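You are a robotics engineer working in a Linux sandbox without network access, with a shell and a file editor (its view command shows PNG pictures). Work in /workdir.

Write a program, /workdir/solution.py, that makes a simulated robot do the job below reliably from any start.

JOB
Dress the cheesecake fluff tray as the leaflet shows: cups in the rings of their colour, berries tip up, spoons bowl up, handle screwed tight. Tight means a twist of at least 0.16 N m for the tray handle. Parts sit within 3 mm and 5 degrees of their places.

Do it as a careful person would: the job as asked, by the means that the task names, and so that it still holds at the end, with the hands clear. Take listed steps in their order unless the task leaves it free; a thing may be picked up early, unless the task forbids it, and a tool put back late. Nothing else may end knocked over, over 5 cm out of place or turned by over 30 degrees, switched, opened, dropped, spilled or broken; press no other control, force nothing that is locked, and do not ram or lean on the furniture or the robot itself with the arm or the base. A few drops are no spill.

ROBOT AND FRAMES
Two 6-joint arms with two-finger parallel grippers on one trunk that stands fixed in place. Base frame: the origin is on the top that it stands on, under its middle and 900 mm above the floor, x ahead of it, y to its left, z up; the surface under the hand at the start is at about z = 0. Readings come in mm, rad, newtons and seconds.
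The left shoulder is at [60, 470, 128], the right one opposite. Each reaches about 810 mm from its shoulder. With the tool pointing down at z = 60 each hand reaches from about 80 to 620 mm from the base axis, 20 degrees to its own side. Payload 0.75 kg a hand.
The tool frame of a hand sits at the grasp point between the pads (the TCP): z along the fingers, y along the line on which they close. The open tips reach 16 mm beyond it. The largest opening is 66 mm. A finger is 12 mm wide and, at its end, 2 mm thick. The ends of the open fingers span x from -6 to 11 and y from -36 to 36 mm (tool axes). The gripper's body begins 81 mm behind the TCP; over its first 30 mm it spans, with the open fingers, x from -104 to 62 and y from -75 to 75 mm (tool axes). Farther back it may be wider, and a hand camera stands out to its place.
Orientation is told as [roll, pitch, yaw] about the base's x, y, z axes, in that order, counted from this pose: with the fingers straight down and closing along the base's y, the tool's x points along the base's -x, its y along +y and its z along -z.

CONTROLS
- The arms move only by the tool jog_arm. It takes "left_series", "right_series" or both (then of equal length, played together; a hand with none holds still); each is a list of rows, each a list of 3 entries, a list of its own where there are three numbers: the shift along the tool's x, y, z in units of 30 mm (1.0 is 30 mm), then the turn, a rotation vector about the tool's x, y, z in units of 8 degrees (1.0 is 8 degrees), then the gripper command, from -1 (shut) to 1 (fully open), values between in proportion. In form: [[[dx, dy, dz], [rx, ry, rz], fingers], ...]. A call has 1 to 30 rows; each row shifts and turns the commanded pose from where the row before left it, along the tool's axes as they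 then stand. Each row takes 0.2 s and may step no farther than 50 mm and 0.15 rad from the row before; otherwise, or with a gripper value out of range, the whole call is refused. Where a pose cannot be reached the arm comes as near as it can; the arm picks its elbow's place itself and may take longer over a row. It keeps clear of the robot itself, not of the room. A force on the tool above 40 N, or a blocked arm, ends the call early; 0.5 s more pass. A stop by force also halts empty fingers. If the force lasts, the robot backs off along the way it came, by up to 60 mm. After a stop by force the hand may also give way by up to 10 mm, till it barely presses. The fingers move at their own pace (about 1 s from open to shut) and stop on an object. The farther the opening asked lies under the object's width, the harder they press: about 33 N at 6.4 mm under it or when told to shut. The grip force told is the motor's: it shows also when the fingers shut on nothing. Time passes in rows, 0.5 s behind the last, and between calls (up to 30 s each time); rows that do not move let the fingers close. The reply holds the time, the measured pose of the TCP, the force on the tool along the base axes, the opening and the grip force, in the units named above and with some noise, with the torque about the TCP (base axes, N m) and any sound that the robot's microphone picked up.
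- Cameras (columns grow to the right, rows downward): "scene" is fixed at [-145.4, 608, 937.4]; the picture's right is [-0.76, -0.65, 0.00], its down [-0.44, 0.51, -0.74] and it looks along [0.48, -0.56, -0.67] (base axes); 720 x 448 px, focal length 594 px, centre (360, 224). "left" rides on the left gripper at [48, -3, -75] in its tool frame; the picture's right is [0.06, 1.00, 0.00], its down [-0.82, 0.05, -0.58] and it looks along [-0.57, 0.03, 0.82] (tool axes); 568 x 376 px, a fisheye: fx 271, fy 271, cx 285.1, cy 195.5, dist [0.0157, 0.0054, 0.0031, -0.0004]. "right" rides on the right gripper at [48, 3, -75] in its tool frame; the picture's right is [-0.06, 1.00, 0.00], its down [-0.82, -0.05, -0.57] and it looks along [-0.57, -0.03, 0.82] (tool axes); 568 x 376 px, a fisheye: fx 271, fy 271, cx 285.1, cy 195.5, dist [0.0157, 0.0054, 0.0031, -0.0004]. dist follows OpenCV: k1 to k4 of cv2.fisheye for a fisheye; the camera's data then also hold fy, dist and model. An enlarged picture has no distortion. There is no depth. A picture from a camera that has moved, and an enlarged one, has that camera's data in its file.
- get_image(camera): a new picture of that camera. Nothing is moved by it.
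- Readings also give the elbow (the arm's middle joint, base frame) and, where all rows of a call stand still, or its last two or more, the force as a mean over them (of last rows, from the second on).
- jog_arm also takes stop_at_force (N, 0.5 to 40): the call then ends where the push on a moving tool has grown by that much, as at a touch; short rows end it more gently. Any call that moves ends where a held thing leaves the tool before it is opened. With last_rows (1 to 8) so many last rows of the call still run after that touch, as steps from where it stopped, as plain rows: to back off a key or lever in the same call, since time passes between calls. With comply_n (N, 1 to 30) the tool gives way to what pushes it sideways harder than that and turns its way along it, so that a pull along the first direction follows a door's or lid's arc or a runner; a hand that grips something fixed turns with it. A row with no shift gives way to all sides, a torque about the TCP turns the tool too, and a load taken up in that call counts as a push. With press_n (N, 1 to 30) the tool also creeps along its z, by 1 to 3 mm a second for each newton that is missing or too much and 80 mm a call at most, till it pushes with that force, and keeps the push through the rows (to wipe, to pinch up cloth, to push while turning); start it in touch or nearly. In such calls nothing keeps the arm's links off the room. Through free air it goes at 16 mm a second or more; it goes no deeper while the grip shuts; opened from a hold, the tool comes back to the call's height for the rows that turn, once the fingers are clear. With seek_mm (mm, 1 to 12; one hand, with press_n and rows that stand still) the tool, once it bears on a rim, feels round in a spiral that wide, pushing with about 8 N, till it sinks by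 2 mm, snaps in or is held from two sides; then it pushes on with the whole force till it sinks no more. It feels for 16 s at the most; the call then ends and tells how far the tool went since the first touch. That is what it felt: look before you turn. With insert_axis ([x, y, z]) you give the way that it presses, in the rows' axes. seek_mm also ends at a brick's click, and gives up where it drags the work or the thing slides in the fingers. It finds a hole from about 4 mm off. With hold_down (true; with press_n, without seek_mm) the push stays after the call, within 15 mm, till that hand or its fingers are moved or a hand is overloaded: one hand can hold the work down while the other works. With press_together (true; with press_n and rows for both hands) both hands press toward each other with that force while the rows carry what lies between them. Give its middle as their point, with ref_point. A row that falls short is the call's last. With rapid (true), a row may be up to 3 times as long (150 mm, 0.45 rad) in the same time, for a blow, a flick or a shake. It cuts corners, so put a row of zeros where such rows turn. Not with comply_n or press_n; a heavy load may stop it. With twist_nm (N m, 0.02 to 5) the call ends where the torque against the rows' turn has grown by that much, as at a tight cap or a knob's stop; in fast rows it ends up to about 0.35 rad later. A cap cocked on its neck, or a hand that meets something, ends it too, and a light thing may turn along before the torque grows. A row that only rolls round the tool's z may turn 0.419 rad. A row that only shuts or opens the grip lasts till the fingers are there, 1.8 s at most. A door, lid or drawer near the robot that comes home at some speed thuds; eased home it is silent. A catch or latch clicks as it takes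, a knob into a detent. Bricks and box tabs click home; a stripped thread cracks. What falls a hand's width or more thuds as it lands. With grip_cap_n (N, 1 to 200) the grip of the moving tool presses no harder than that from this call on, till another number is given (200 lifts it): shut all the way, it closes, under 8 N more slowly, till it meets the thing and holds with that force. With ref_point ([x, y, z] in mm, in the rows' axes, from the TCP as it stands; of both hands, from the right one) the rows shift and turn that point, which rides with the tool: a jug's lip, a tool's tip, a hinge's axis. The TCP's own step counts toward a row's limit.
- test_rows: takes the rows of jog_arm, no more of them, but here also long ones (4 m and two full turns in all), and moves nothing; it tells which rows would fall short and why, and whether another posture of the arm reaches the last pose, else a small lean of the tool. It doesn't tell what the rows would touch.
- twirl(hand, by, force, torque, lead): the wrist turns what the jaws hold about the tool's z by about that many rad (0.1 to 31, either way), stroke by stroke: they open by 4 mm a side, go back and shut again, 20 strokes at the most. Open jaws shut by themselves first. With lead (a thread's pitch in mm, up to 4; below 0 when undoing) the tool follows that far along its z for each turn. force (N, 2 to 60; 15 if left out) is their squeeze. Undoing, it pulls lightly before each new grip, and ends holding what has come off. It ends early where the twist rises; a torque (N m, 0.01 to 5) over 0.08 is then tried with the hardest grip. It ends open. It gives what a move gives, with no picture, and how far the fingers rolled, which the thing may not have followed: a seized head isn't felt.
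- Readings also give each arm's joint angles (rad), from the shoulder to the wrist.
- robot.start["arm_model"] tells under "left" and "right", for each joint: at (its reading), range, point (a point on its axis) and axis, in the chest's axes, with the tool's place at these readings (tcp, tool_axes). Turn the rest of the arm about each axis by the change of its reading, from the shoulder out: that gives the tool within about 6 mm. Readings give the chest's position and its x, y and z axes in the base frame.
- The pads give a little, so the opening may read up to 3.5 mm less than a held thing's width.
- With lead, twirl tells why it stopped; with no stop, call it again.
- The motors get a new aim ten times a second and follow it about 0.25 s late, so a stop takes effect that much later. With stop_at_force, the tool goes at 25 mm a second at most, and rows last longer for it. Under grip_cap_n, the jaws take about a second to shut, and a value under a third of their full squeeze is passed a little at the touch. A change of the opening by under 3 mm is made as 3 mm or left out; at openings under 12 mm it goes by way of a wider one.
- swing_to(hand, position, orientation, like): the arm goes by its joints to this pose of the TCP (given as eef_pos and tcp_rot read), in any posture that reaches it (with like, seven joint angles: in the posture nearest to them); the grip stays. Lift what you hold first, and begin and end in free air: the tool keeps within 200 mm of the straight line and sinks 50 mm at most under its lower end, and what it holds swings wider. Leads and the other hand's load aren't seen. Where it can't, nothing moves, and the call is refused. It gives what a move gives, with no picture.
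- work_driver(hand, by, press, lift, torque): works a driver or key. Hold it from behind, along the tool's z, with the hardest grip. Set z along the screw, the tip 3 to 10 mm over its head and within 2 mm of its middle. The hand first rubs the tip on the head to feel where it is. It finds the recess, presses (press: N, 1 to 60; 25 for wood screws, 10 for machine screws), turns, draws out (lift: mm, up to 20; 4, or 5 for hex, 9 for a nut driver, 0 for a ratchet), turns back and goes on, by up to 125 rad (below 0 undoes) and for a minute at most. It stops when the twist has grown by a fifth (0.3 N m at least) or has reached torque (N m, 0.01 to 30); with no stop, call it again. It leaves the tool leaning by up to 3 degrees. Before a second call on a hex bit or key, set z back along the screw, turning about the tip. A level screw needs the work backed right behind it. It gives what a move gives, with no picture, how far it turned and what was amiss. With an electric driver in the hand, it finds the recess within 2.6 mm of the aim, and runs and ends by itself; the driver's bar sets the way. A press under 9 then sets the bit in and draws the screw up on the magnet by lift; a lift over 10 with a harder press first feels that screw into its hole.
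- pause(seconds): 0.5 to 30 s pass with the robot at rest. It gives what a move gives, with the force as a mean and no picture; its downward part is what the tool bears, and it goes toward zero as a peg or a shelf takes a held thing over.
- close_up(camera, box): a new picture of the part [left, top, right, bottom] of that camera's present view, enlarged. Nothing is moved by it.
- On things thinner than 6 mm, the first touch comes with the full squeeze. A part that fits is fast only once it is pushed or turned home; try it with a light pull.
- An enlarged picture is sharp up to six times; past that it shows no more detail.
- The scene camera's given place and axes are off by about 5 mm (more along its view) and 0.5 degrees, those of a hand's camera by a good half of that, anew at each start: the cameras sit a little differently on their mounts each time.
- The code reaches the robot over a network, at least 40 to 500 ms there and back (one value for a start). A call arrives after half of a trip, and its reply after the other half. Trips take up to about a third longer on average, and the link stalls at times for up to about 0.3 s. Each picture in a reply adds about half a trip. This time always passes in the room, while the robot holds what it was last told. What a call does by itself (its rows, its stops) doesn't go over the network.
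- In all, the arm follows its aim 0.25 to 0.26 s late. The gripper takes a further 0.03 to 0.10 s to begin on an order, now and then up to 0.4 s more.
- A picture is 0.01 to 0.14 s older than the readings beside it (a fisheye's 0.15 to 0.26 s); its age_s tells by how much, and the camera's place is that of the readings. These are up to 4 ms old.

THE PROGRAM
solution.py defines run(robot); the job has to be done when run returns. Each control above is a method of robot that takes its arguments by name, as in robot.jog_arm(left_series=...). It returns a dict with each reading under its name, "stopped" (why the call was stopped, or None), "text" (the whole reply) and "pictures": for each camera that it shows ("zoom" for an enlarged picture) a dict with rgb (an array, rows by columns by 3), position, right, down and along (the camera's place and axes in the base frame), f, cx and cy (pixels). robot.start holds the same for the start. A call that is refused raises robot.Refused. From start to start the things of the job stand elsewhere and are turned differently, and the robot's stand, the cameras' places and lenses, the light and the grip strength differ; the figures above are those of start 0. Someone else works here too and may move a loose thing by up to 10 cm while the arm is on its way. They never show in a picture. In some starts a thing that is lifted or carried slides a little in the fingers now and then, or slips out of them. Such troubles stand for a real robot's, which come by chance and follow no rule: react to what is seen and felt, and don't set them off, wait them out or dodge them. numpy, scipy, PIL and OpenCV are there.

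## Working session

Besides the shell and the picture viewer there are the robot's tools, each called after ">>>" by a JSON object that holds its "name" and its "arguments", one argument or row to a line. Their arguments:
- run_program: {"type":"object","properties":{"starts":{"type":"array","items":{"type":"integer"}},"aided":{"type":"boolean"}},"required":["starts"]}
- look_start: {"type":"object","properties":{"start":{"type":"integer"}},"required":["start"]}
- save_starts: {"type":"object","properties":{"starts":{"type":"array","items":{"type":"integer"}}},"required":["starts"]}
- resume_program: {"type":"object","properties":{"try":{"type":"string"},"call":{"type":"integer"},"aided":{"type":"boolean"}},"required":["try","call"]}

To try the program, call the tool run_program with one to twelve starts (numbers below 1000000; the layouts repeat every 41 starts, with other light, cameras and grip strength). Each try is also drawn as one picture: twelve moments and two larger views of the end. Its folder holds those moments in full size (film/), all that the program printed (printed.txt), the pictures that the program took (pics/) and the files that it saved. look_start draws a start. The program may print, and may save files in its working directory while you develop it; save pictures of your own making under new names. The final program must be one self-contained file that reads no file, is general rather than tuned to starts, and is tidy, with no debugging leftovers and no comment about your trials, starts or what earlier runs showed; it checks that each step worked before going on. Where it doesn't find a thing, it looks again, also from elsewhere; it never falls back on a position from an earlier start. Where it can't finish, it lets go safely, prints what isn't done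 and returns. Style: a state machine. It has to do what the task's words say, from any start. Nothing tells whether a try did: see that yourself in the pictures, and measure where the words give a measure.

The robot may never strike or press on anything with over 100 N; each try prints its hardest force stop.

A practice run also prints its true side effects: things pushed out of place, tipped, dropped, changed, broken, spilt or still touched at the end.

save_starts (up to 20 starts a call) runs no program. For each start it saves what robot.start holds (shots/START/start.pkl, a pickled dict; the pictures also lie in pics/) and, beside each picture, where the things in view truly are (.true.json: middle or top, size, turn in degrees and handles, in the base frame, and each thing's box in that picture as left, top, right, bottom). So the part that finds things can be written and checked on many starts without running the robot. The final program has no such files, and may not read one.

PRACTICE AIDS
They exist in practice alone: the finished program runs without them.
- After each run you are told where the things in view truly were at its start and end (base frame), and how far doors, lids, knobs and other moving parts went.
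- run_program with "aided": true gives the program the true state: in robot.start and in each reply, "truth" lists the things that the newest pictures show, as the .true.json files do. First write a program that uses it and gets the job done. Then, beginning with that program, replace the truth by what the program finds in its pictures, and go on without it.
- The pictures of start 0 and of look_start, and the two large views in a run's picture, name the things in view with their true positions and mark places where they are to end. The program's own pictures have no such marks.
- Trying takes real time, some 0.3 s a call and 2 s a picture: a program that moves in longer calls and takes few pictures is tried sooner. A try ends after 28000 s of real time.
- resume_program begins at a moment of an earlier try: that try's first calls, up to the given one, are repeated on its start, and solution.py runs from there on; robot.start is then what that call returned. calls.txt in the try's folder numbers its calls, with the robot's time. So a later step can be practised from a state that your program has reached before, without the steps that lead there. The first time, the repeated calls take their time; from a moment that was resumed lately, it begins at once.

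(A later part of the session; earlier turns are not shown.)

```bash
cd /workdir && ls -la . src dev && cat dev/build.sh && cat src/10_geometry.py src/20_view.py src/30_arm.py
```

```text
.:
total 120
drwxr-xr-x  9 agent agent  4096 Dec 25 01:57 .
drwxr-xr-x 22 root  root   4096 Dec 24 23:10 ..
drwxr-xr-x  2 agent agent  4096 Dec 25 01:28 data
drwxr-xr-x  2 agent agent  4096 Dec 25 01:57 dev
drwxr-xr-x  2 agent agent  4096 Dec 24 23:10 pics
drwxr-xr-x 31 agent agent  4096 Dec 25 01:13 runs
drwxr-xr-x 33 agent agent  4096 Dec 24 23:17 shots
-rw-r--r--  1 agent agent 85427 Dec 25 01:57 solution.py
drwxr-xr-x  2 agent agent  4096 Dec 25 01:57 src
drwxr-xr-x  3 agent agent  4096 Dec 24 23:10 start0

dev:
total 78532
drwxr-xr-x 2 agent agent     4096 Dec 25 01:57 .
drwxr-xr-x 9 agent agent     4096 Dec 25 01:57 ..
-rw-r--r-- 1 agent agent      680 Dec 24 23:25 a1.py
-rw-r--r-- 1 agent agent      366 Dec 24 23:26 a2.py
-rw-r--r-- 1 agent agent     1799 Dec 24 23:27 a3.py
-rw-r--r-- 1 agent agent     1266 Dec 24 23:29 a4.py
-rw-r--r-- 1 agent agent      345 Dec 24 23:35 a5.py
-rw-r--r-- 1 agent agent      886 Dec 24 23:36 a6.py
-rw-r--r-- 1 agent agent     1573 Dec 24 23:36 a7.py
-rw-r--r-- 1 agent agent     2489 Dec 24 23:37 a8.py
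-rw-r--r-- 1 agent agent      628 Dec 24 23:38 a9.py
-rw-r--r-- 1 agent agent     2224 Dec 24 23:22 base.py
-rwxr-xr-x 1 agent agent      235 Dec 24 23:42 build.sh
-rw-r--r-- 1 agent agent     2684 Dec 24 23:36 cal.py
-rw-r--r-- 1 agent agent     1801 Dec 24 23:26 cam.py
-rw-r--r-- 1 agent agent     1364 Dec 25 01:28 ds.py
-rw-r--r-- 1 agent agent      878 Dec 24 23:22 e1.py
-rw-r--r-- 1 agent agent     1238 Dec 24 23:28 e2.py
-rw-r--r-- 1 agent agent     2642 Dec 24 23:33 e3.py
-rw-r--r-- 1 agent agent      618 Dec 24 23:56 f1.py
-rw-r--r-- 1 agent agent     1330 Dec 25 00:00 f2.py
-rw-r--r-- 1 agent agent      325 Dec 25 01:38 ft.py
-rw-r--r-- 1 agent agent     1136 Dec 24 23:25 kin.py
-rw-r--r-- 1 agent agent      676 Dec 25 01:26 kv.py
-rw-r--r-- 1 agent agent      668 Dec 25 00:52 lv.py
-rwxr-xr-x 1 agent agent      116 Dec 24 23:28 mk.sh
-rw-r--r-- 1 agent agent      406 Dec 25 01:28 mkds.py
-rw-r--r-- 1 agent agent      809 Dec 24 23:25 mont.py
-rw-r--r-- 1 agent agent    12097 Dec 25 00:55 o1.py
-rw-r--r-- 1 agent agent    13343 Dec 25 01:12 o2.py
-rw-r--r-- 1 agent agent     4031 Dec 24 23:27 pnp.py
-rw-r--r-- 1 agent agent 24910175 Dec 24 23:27 pnp_006_start0.pkl
-rw-r--r-- 1 agent agent 25013005 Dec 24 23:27 pnp_006_start2.pkl
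-rw-r--r-- 1 agent agent 15573146 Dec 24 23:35 pnp_008_start0.pkl
-rwxr-xr-x 1 agent agent      170 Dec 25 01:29 py.sh
-rw-r--r-- 1 agent agent      272 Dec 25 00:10 r4.py
-rw-r--r-- 1 agent agent      288 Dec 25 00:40 r5.py
-rw-r--r-- 1 agent agent     1783 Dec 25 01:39 rz.py
-rw-r--r-- 1 agent agent    38310 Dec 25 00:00 s009.py
-rw-r--r-- 1 agent agent     1227 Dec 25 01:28 sl.py
-rw-r--r-- 1 agent agent    82010 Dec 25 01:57 sol.py
-rw-r--r-- 1 agent agent      933 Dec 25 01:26 sp.py
-rw-r--r-- 1 agent agent     1335 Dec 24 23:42 t1.py
-rw-r--r-- 1 agent agent      649 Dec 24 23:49 t2.py
-rw-r--r-- 1 agent agent     1688 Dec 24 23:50 tap.py
-rw-r--r-- 1 agent agent      852 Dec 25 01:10 tl.py
-rw-r--r-- 1 agent agent     3417 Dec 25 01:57 trace.py
-rw-r--r-- 1 agent agent     4835 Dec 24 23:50 x1.py
-rw-r--r-- 1 agent agent      509 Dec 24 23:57 x2.py
-rw-r--r-- 1 agent agent     6824 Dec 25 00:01 x3.py
-rw-r--r-- 1 agent agent     6704 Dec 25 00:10 x3b.py
-rw-r--r-- 1 agent agent     3544 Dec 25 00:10 x4.py
-rw-r--r-- 1 agent agent     1433 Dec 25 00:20 x5.py
-rw-r--r-- 1 agent agent     1795 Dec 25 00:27 x6.py
-rw-r--r-- 1 agent agent     2674 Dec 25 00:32 x7.py
-rw-r--r-- 1 agent agent      818 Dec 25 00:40 x8.py
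-rw-r--r-- 1 agent agent 14542385 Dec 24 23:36 z8.pkl

src:
total 104
drwxr-xr-x 2 agent agent  4096 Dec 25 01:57 .
drwxr-xr-x 9 agent agent  4096 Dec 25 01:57 ..
-rw-r--r-- 1 agent agent  2756 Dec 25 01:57 10_geometry.py
-rw-r--r-- 1 agent agent  5840 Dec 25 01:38 20_view.py
-rw-r--r-- 1 agent agent 14874 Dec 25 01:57 30_arm.py
-rw-r--r-- 1 agent agent  5653 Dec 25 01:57 40_tray.py
-rw-r--r-- 1 agent agent 15844 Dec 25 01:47 45_shapes.py
-rw-r--r-- 1 agent agent  6809 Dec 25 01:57 50_room.py
-rw-r--r-- 1 agent agent  8988 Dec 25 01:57 60_parts.py
-rw-r--r-- 1 agent agent 21246 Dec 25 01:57 70_job.py
#!/bin/bash
# build.sh [extra files]  -> solution.py ; also dev/sol.py (library without extras)
cd /workdir; cat src/[0-9]*.py > dev/sol.py; cat src/[0-9]*.py "$@" > solution.py; python3 -m py_compile solution.py && rm -rf __pycache__
import cv2
import numpy as np
from scipy.ndimage import gaussian_filter1d
from scipy.optimize import linear_sum_assignment
from scipy.spatial.transform import Rotation

UP = np.array([0.0, 0.0, 1.0])
HAND_DOWN = np.diag([-1.0, 1.0, -1.0])


class Trouble(Exception):
    """A step did not work and cannot be put right where it stands."""


# ---------------------------------------------------------------- geometry

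def rot(vector):
    return cv2.Rodrigues(np.asarray(vector, float))[0]


def rotvec(matrix):
    return Rotation.from_matrix(matrix).as_rotvec()


def frame(position, rotation=None):
    pose = np.eye(4)
    pose[:3, 3] = position
    if rotation is not None:
        pose[:3, :3] = rotation
    return pose


def invert(pose):
    return frame(-pose[:3, :3].T @ pose[:3, 3], pose[:3, :3].T)


def apply(pose, points):
    return np.asarray(points, float) @ pose[:3, :3].T + pose[:3, 3]


def nudge(pose, twist):
    """The pose shifted by twist[:3] and turned about its own origin by twist[3:]."""
    return frame(pose[:3, 3] + twist[:3], rot(twist[3:]) @ pose[:3, :3])


def shifted(pose, by):
    return frame(pose[:3, 3] + by, pose[:3, :3])


def difference(pose, origin):
    """The twist that nudges origin into pose."""
    return np.r_[pose[:3, 3] - origin[:3, 3], rotvec(pose[:3, :3] @ origin[:3, :3].T)]


def unit(vectors):
    return vectors / (np.linalg.norm(vectors, axis=-1, keepdims=True) + 1e-12)


def heading(angle):
    return np.stack([np.cos(angle), np.sin(angle), np.zeros_like(angle)], -1)


def bearing(vector):
    return np.arctan2(vector[1], vector[0])


def wrap(angle):
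    return (angle + np.pi) % (2 * np.pi) - np.pi


def span(a, b):
    """Distance in plan."""
    return float(np.hypot(a[0] - b[0], a[1] - b[1]))


def around(count):
    return heading(np.arange(count) * 2 * np.pi / count)


def lean(pose):
    """The angle between a pose's z axis and the vertical."""
    return float(np.arccos(np.clip(pose[2, 2], -1, 1)))


def upright(pose):
    """The pose with its lean taken out."""
    return frame(pose[:3, 3], rot(unit(np.cross(pose[:3, 2], UP)) * lean(pose)) @ pose[:3, :3])


def spun(pose, angle):
    """The pose turned about its own z axis."""
    return pose @ frame([0, 0, 0], rot(UP * angle))


def hand_rotation(azimuth, tilt):
    """Fingers leaning by tilt from straight down toward azimuth, closing level."""
    return rot(UP * azimuth) @ rot([0.0, -tilt, 0.0]) @ HAND_DOWN


def orthonormal(columns):
    u, _, vt = np.linalg.svd(np.array(columns, float).T)
    return u @ vt


def lever(offset):
    """Maps a twist about a point to the same twist about a point offset from it."""
    matrix = np.eye(6)
    matrix[:3, 3:] = np.cross(np.eye(3), offset).T
    return matrix


# ---------------------------------------------------------------- pictures

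def camera_frame(picture):
    return frame(picture["position"], orthonormal([picture["right"], picture["down"], picture["along"]]))


class View:
    """A picture together with the pose of the camera that took it."""

    def __init__(self, picture, pose):
        self.rgb = np.asarray(picture["rgb"], np.float32)
        self.pose = pose
        self.focal = picture["f"]
        self.centre = np.array([picture["cx"], picture["cy"]]) - 0.5
        self.fisheye = np.array(picture["dist"]) if picture.get("model") == "fisheye" else None
        self.size = np.array(self.rgb.shape[1::-1])
        self.fields = {}

    @property
    def eye(self):
        return self.pose[:3, 3]

    def _stretch(self, angle):
        return 1 + np.polyval(np.r_[self.fisheye[::-1], 0.0], angle ** 2)

    def project(self, points):
        local = (np.asarray(points, float) - self.eye) @ self.pose[:3, :3]
        if self.fisheye is None:
            return local[..., :2] / np.maximum(local[..., 2:], 1e-3) * self.focal + self.centre
        radius = np.hypot(local[..., 0], local[..., 1]) + 1e-9
        angle = np.minimum(np.arctan2(radius, local[..., 2]), 1.8)
        return local[..., :2] * (angle * self._stretch(angle) / radius * self.focal)[..., None] + self.centre

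    def ray(self, pixels):
        flat = (np.asarray(pixels, float) - self.centre) / self.focal
        radius = np.linalg.norm(flat, axis=-1, keepdims=True) + 1e-9
        angle = np.arctan(radius)
        if self.fisheye is not None:
            for _ in range(6):
                angle = radius / self._stretch(angle)
        return np.concatenate([flat * np.sin(angle) / radius, np.cos(angle)], -1) @ self.pose[:3, :3].T

    def hit(self, pixels, height):
        ray = self.ray(pixels)
        return self.eye + ray * ((height - self.eye[2]) / np.minimum(ray[..., 2:], -1e-3))

    def contains(self, pixels, margin=4):
        inside = np.all((pixels >= margin) & (pixels <= self.size - 1 - margin), -1)
        if self.fisheye is not None:
            inside &= np.linalg.norm(pixels - self.centre, axis=-1) < 1.06 * self.focal
        return inside

    def colours(self, pixels, image=None):
        image = self.rgb if image is None else image
        grid = np.asarray(pixels, np.float32).reshape(-1, pixels.shape[-2], 2)
        values = cv2.remap(image, grid, None, cv2.INTER_LINEAR, borderMode=cv2.BORDER_REPLICATE)
        return values.reshape(pixels.shape[:-1] + image.shape[2:])

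    def scale(self, point):
        """Pixels per millimetre at a point."""
        return self.focal / np.linalg.norm(point - self.eye)


class Profiles:
    """The colours of a picture along short lines across a model's curves."""

    STEP = 0.5
    PAD = 8

    def __init__(self, view, points, tangents, outward, reach):
        self.points = points
        self.origin = view.project(points)
        along = unit(view.project(points + 0.1 * tangents) - self.origin)
        self.normal = np.stack([along[:, 1], -along[:, 0]], 1)
        side = np.sum((view.project(points + 0.1 * outward) - self.origin) * self.normal, 1)
        self.normal *= np.where(side < 0, -1.0, 1.0)[:, None]
        steps = int(np.ceil(reach / self.STEP)) + self.PAD
        self.offsets = np.arange(-steps, steps + 1) * self.STEP
        line = self.origin[:, None] + self.offsets[:, None] * self.normal[:, None]
        self.rgb = sum(view.colours(line + k * along[:, None]) for k in (-1, 0, 1)) / 3
        self.in_view = view.contains(self.origin, 6)
        self.taper = np.exp(-0.3 * (self.offsets / reach) ** 2)
        self.taper[:self.PAD] = self.taper[-self.PAD:] = 0

    def slope(self, values):
        """How much the values rise outward across an edge."""
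        return gaussian_filter1d(values, 2, axis=1, order=1) * 5

    def best(self, strength):
        """The strongest edge of each line: its pixel, its strength, the colours inside and outside."""
        rows = np.arange(len(strength))
        index = np.clip((strength * self.taper).argmax(1), self.PAD, len(self.offsets) - 1 - self.PAD)
        near = self.rgb[rows[:, None], index[:, None] + np.arange(-5, 6)]
        inside, outside = near[:, 0], near[:, -1]
        step = outside - inside
        share = np.einsum("nkc,nc->nk", near - inside[:, None], step) / (np.sum(step ** 2, 1)[:, None] + 1e-6)
        shift = np.clip(5.5 - np.clip(share, -0.3, 1.3).sum(1), -2.5, 2.5) * self.STEP
        pixels = self.origin + (self.offsets[index] + shift)[:, None] * self.normal
        return pixels, strength[rows, index], inside, outside


def align(view, pose, points, pixels, normals, spread, prior):
    """Moves a rigid model, about the origin of pose, till its points fall on the edges found for them.

    prior holds the expected size of each part of the twist. Gives the new pose, the
    misfit of each point in pixels and the information matrix of the twist.
    """
    local = apply(invert(pose), points)
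    start, stiffness = pose, np.diag(1 / np.asarray(prior, float) ** 2)
    for _ in range(8):
        world = apply(pose, local)
        seen = view.project(world)
        misfit = np.sum((pixels - seen) * normals, 1)
        gradient = np.stack([np.sum((view.project(world + 0.01 * axis) - seen) * normals, 1) / 0.01
                             for axis in np.eye(3)], 1)
        jacobian = np.hstack([gradient, np.cross(world - pose[:3, 3], gradient)])
        weighted = jacobian.T / (spread ** 2 + misfit ** 2)
        information = weighted @ jacobian
        pull = weighted @ misfit - stiffness @ difference(pose, start)
        pose = nudge(pose, np.linalg.solve(information + stiffness, pull))
    return pose, misfit, information


def warmth(rgb):
    return np.log((rgb[..., 0] + 12) / (rgb[..., 2] + 12))


# ---------------------------------------------------------------- the arms

PINCH = np.array([3.7, 0.0, 13.0])     # where the fingertips bear on a thing, tool frame
FULL_OPENING = 65.9
WRIST_TO_TCP = 200.0


class Chain:
    """An arm as its motors see it, and the errors by which the real arm differs from that."""

    # joint zeros, base shift and turn, camera shift and turn, bending under the hand's weight
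    EXPECTED = np.r_[0.02, 0.01, 0.015, 0.05, 0.04, 0.04, 15, 15, 8, 0.008, 0.008, 0.1,
                     2.5, 2.5, 2.5, 0.005, 0.005, 0.005, 1e-6, 0.002, 0.003, 0.006, 0.006, 1e-6]

    def __init__(self, start, side):
        model = start["arm_model"][side]
        self.driven = [i for i, axis in enumerate(model["axis"]) if np.any(axis)]
        chest = np.array(start[side + "_eef_pos"]) - model["tcp"]
        self.rest = np.array(model["at"])[self.driven]
        self.limits = np.array(model["range"])[self.driven]
        self.points = np.array(model["point"])[self.driven] + chest
        self.axes = unit(np.array(model["axis"])[self.driven])
        self.tool = frame(model["tcp"] + chest, orthonormal(model["tool_axes"]))
        self.mount = invert(read_pose(start, side)) @ camera_frame(start["pictures"][side])
        self.length = np.linalg.norm(np.diff(self.points[[1, 2, 4]], axis=0), axis=1).sum()
        self.errors = np.zeros(len(self.EXPECTED))

    def nominal(self, angles):
        """Tool pose, Jacobian and joint places for these joint angles."""
        pose, axes, points = np.eye(4), np.empty((6, 3)), np.empty((6, 3))
        for i in range(6):
            axes[i], points[i] = pose[:3, :3] @ self.axes[i], apply(pose, self.points[i])
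            turn = rot(self.axes[i] * (angles[i] - self.rest[i]))
            pose = pose @ frame(self.points[i] - turn @ self.points[i], turn)
        pose = pose @ self.tool
        return pose, np.vstack([np.cross(axes, pose[:3, 3] - points).T, axes.T]), points

    def weight_torques(self, angles):
        pose, jacobian, _ = self.nominal(angles)
        return -0.01 * (lever(-125 * pose[:3, 2]) @ jacobian)[2]

    def real(self, angles):
        """As nominal, for the arm with its errors."""
        bent = angles + self.errors[:6] + self.errors[18:] * self.weight_torques(angles)
        pose, jacobian, points = self.nominal(bent)
        base = nudge(frame(self.points[1]), self.errors[6:12]) @ frame(-self.points[1])
        return base @ pose, np.kron(np.eye(2), base[:3, :3]) @ jacobian, apply(base, points)

    @property
    def shoulder(self):
        return self.points[1] + self.errors[6:9]

    def strain(self, pose):
        """How far the arm has to stretch for a tool pose; 1 is as far as it can."""
        return np.linalg.norm(apply(pose, [0, 0, -WRIST_TO_TCP]) - self.shoulder) / (self.length - 6)

    def real_mount(self):
        return nudge(self.mount, self.errors[12:18])

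    def solve(self, target, angles, model):
        """The joint angles near these at which the model has the target pose, or None."""
        for _ in range(40):
            pose, jacobian, _ = model(angles)
            step = np.linalg.solve(jacobian, difference(target, pose))
            largest = np.abs(step).max()
            angles = angles + step * min(1.0, 0.25 / (largest + 1e-12))
            if largest < 2e-4:
                return angles
        return None

    def calibrate(self, sightings, fingers):
        """Fits the errors to camera poses seen at known joint angles and to the camera's pose on the tool.

        Gives how far each sighting lies from the fit, in its own standard deviations.
        """
        trust = np.ones(len(sightings))
        for _ in range(6):
            normal = np.diag(1 / self.EXPECTED ** 2)
            pull = -normal @ self.errors
            misfits = []
            for (angles, seen, information), share in zip(sightings, trust):
                tool, jacobian, _ = self.real(angles)
                camera = tool @ self.real_mount()
                joints = lever(camera[:3, 3] - tool[:3, 3]) @ jacobian
                effect = np.hstack([joints, lever(camera[:3, 3] - self.shoulder), np.kron(np.eye(2), tool[:3, :3]),
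                                    joints * self.weight_torques(angles)])
                misfit = difference(seen, camera)
                misfits.append(np.sqrt(misfit @ information @ misfit / 6))
                normal = normal + share * effect.T @ information @ effect
                pull = pull + share * effect.T @ information @ misfit
            if fingers is not None:
                normal[12:18, 12:18] += fingers[1]
                pull[12:18] += fingers[1] @ difference(fingers[0], self.real_mount())
            self.errors = self.errors + np.linalg.solve(normal, pull)
            misfits = np.array(misfits)
            trust = 1 / (1 + (misfits / max(3.0, 2 * np.median(misfits))) ** 2)
        return misfits


def read_pose(reply, side):
    rotation = Rotation.from_euler("xyz", reply[side + "_tcp_rot"]).as_matrix() @ HAND_DOWN
    return frame(reply[side + "_eef_pos"], rotation)


class Friction:
    """How far each joint trails its command, learnt from the moves made.

    The state holds, six values each: the offset of the commanded pose, the dead bands, their
    growth with the load, the sag under the load, and a part that drifts as the joints turn.
    """

    OFFSET = np.r_[4.0, 4.0, 4.0, 0.01, 0.01, 0.01]

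    def __init__(self, chain):
        self.chain, self.origin = chain, chain.tool[:3, 3]
        self.state = np.r_[np.zeros(6), 0.0027, 0.005, 0.009, 0.003, 0.004, 0.003, 0, 0.003, 0, 0, 0, 0,
                           0, -0.005, -0.003, 0, 0, 0, np.zeros(6)]
        self.doubt = np.diag(np.r_[self.OFFSET, 0.3 * self.state[6:12], 0, 0.001, 0, 0, 0, 0,
                                   0, 0.003, 0.002, 0.003, 0.003, 0, np.full(6, 0.002)] ** 2)

    def _terms(self, angles, side):
        pose, jacobian, _ = self.chain.nominal(angles)
        load = self.chain.weight_torques(angles)
        return np.hstack([np.linalg.solve(jacobian, lever(pose[:3, 3] - self.origin)), np.diag(side),
                          np.diag(side * np.abs(load)), np.diag(load), np.eye(6)])

    def lag(self, angles, side):
        return self._terms(angles, side) @ self.state

    def side(self, angles, lag):
        """Where in its dead band each joint lies, from -1 to 1."""
        middle = self.lag(angles, np.zeros(6))
        return np.clip((lag - middle) / (self.lag(angles, np.ones(6)) - middle), -1, 1)

    def forget_offset(self, origin):
        self.origin = origin
        self.state[:6] = self.doubt[:6] = self.doubt[:, :6] = 0
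        self.doubt[:6, :6] = np.diag(self.OFFSET ** 2)

    def learn(self, angles, lag, side, travel):
        keep = np.r_[np.ones(24), np.full(6, np.exp(-0.02 - 3 * np.abs(travel).max()))]
        self.state *= keep
        self.doubt = self.doubt * np.outer(keep, keep) + np.diag(1 - keep ** 2) * 0.003 ** 2
        for row, seen, way, far in zip(self._terms(angles, side), lag, side, travel):
            if abs(way) > 0.99 and abs(far) > 0.0015:
                surprise = seen - row @ self.state
                noise = 0.0025 ** 2 + 0.15 * surprise ** 2
                gain = self.doubt @ row / (row @ self.doubt @ row + noise)
                self.state += gain * surprise
                self.doubt -= np.outer(gain, row @ self.doubt)
        self.state[6:18] = np.maximum(self.state[6:18], np.r_[np.full(6, 0.001), np.zeros(6)])


class Arm:
    """Moves one hand to real poses and takes its pictures."""

    def __init__(self, robot, side):
        self.robot, self.side = robot, side
        self.chain = Chain(robot.start, side)
        self.friction = Friction(self.chain)
        self.lens = View(robot.start["pictures"][side], np.eye(4))
        self.sign = 1 if side == "left" else -1
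        self.grip = 1.0
        self.angles = self.chain.rest
        self.read(robot.start)
        self.command = self.angles.copy()

    def read(self, reply):
        self.reply = reply
        rough = np.array(reply[self.side + "_joint angles"])[self.chain.driven]
        self._locate(read_pose(reply, self.side), rough)
        self.opening = reply[self.side + "_width"]

    def _locate(self, pose, rough):
        exact = self.chain.solve(pose, rough, self.chain.nominal)
        self.angles = exact if exact is not None and np.abs(exact - rough).max() < 0.05 else rough

    @property
    def pose(self):
        return self.chain.real(self.angles)[0]

    def _view(self, picture):
        self._locate(camera_frame(picture) @ invert(self.chain.mount), self.angles)
        view = View(picture, self.pose @ self.chain.real_mount())
        view.arm, view.angles, view.hand, view.opening = self, self.angles, self.pose, self.opening
        return view

    def look(self):
        return self._view(self.robot.get_image(camera=self.side)["pictures"][self.side])

    def look_at(self, points, margin=12):
        """An enlarged picture of what lies round these points."""
        self.lens.pose = self.pose @ self.chain.real_mount()
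        pixels = self.lens.project(np.atleast_2d(points))
        half = np.clip(np.ptp(pixels, axis=0).max() / 2 + margin, 45, self.lens.size.min() / 2 - 1)
        middle = np.clip((pixels.min(0) + pixels.max(0)) / 2, half, self.lens.size - half)
        box = [int(v) for v in np.r_[middle - half, middle + half]]
        return self._view(self.robot.close_up(camera=self.side, box=box)["pictures"]["zoom"])

    def trace(self, poses, stride=25.0, angles=None):
        """Joint angles along straight lines through the poses, easing off at the end; None if out of reach."""
        angles = self.angles if angles is None else angles
        here, path = self.chain.real(angles)[0], []
        for goal in poses:
            change = difference(goal, here)
            length = max(np.linalg.norm(change[:3]), 250 * np.linalg.norm(change[3:]), 1e-6)
            marks = list(np.linspace(0, 1, int(np.ceil(length / stride)) + 1)[1:])
            if goal is poses[-1] and length / len(marks) > 6:
                marks.insert(-1, 1 - 0.3 / len(marks))
            for mark in marks:
                angles = self.chain.solve(nudge(here, change * mark), angles, self.chain.real)
                if angles is None or not self.within_limits(angles):
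                    return None
                path.append(angles)
            here = goal
        return path

    def within_limits(self, angles):
        low, high = self.chain.limits.T
        points = self.chain.nominal(angles)[2]
        bend = np.cross(points[2] - points[1], points[4] - points[2]) @ np.cross(UP, points[4] - points[1])
        stretch = np.linalg.norm(points[4] - points[1])
        return np.all((angles > low + 0.04) & (angles < high - 0.04)) and bend > 0 and stretch < self.chain.length - 3

    def reaches(self, *poses):
        """Whether the arm can go through these poses, coming from its usual posture."""
        if any(self.chain.strain(pose) > 0.99 for pose in poses):
            return False
        angles = self.chain.rest.copy()
        angles[0] = bearing(apply(poses[0], [0, 0, -WRIST_TO_TCP]) - self.chain.shoulder)
        angles[5] = 0.0
        return self.trace(poses, 70.0, angles) is not None

    def _rows(self, commands):
        """Rows for jog_arm, and the joint command that each ends at."""
        rows, ends, last = [], [], self.command
        for command in commands:
            here = self.chain.nominal(last)[0]
            change = difference(self.chain.nominal(command)[0], here)
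            parts = int(max(np.linalg.norm(change[:3]) / 45, np.linalg.norm(change[3:]) / 0.135)) + 1
            for part in range(1, parts + 1):
                ends.append(last + (command - last) * part / parts)
                there = self.chain.nominal(ends[-1])[0]
                step = invert(here) @ there
                rows.append([(step[:3, 3] / 30).tolist(), (np.degrees(rotvec(step[:3, :3])) / 8).tolist(), self.grip])
                here = there
            last = command
        return rows, ends

    def _jog(self, rows, **options):
        self.read(self.robot.jog_arm(**{self.side + "_series": rows}, **options))
        if self.reply["stopped"]:
            self.command = self.angles.copy()
            self.friction.forget_offset(self.pose[:3, 3])
            raise Trouble("the %s arm was %s" % (self.side, self.reply["stopped"]))

    def move(self, *poses, stride=25.0, free=True):
        """Moves through the poses with each joint's lag added; free tells that nothing is touched on the way."""
        path = self.trace(poses, stride)
        if path is None:
            raise Trouble("the %s arm cannot reach a pose it needs" % self.side)
        previous = turned = self.angles
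        side = self.friction.side(previous, self.command - previous)
        commands = []
        for angles in path:
            step = angles - previous
            turned = np.where(step * side < 0, previous, turned)
            side = np.clip(side + step / 0.0006, -1, 1)
            commands.append(angles + self.friction.lag(angles, side))
            previous = angles
        rows, ends = self._rows(commands + commands[-1:])
        for first in range(0, len(rows), 30):
            self._jog(rows[first:first + 30])
            self.command = ends[min(first + 30, len(rows)) - 1]
        if free:
            self.friction.learn(self.angles, self.command - self.angles, side, previous - turned)

    def miss(self, target, point=PINCH):
        """How far a point of the tool frame lies from where the target pose would put it."""
        return apply(self.pose, point) - apply(target, point)

    def aimed(self, target, point=PINCH):
        """The pose that puts a point of the tool frame where the target does, and leaves a slight lean as it is."""
        turn = difference(self.pose, target)[3:]
        rotation = rot(turn * min(1.0, 0.012 / (np.linalg.norm(turn) + 1e-9))) @ target[:3, :3]
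        return frame(apply(target, point) - rotation @ point, rotation)

    def settle(self, target, point=PINCH, within=(0.7, 0.7, 1.5), tries=6):
        """Corrects in small steps till the point of the tool frame is where the target pose puts it."""
        for attempt in range(tries):
            if np.linalg.norm(self.miss(target, point) / within) < 1 + 0.12 * attempt:
                break
            self.move(self.aimed(target, point))

    def set_opening(self, opening, force=200):
        self.grip = float(np.clip(2 * opening / FULL_OPENING - 1, -1, 1))
        self._jog([[[0, 0, 0], [0, 0, 0], self.grip]] * 3, grip_cap_n=force)

    def twist(self):
        """The torque that resists a clockwise turn of the hand about its fingers."""
        return float(-np.array(self.reply[self.side + "_wrist_torque"]) @ self.pose[:3, 2])
```

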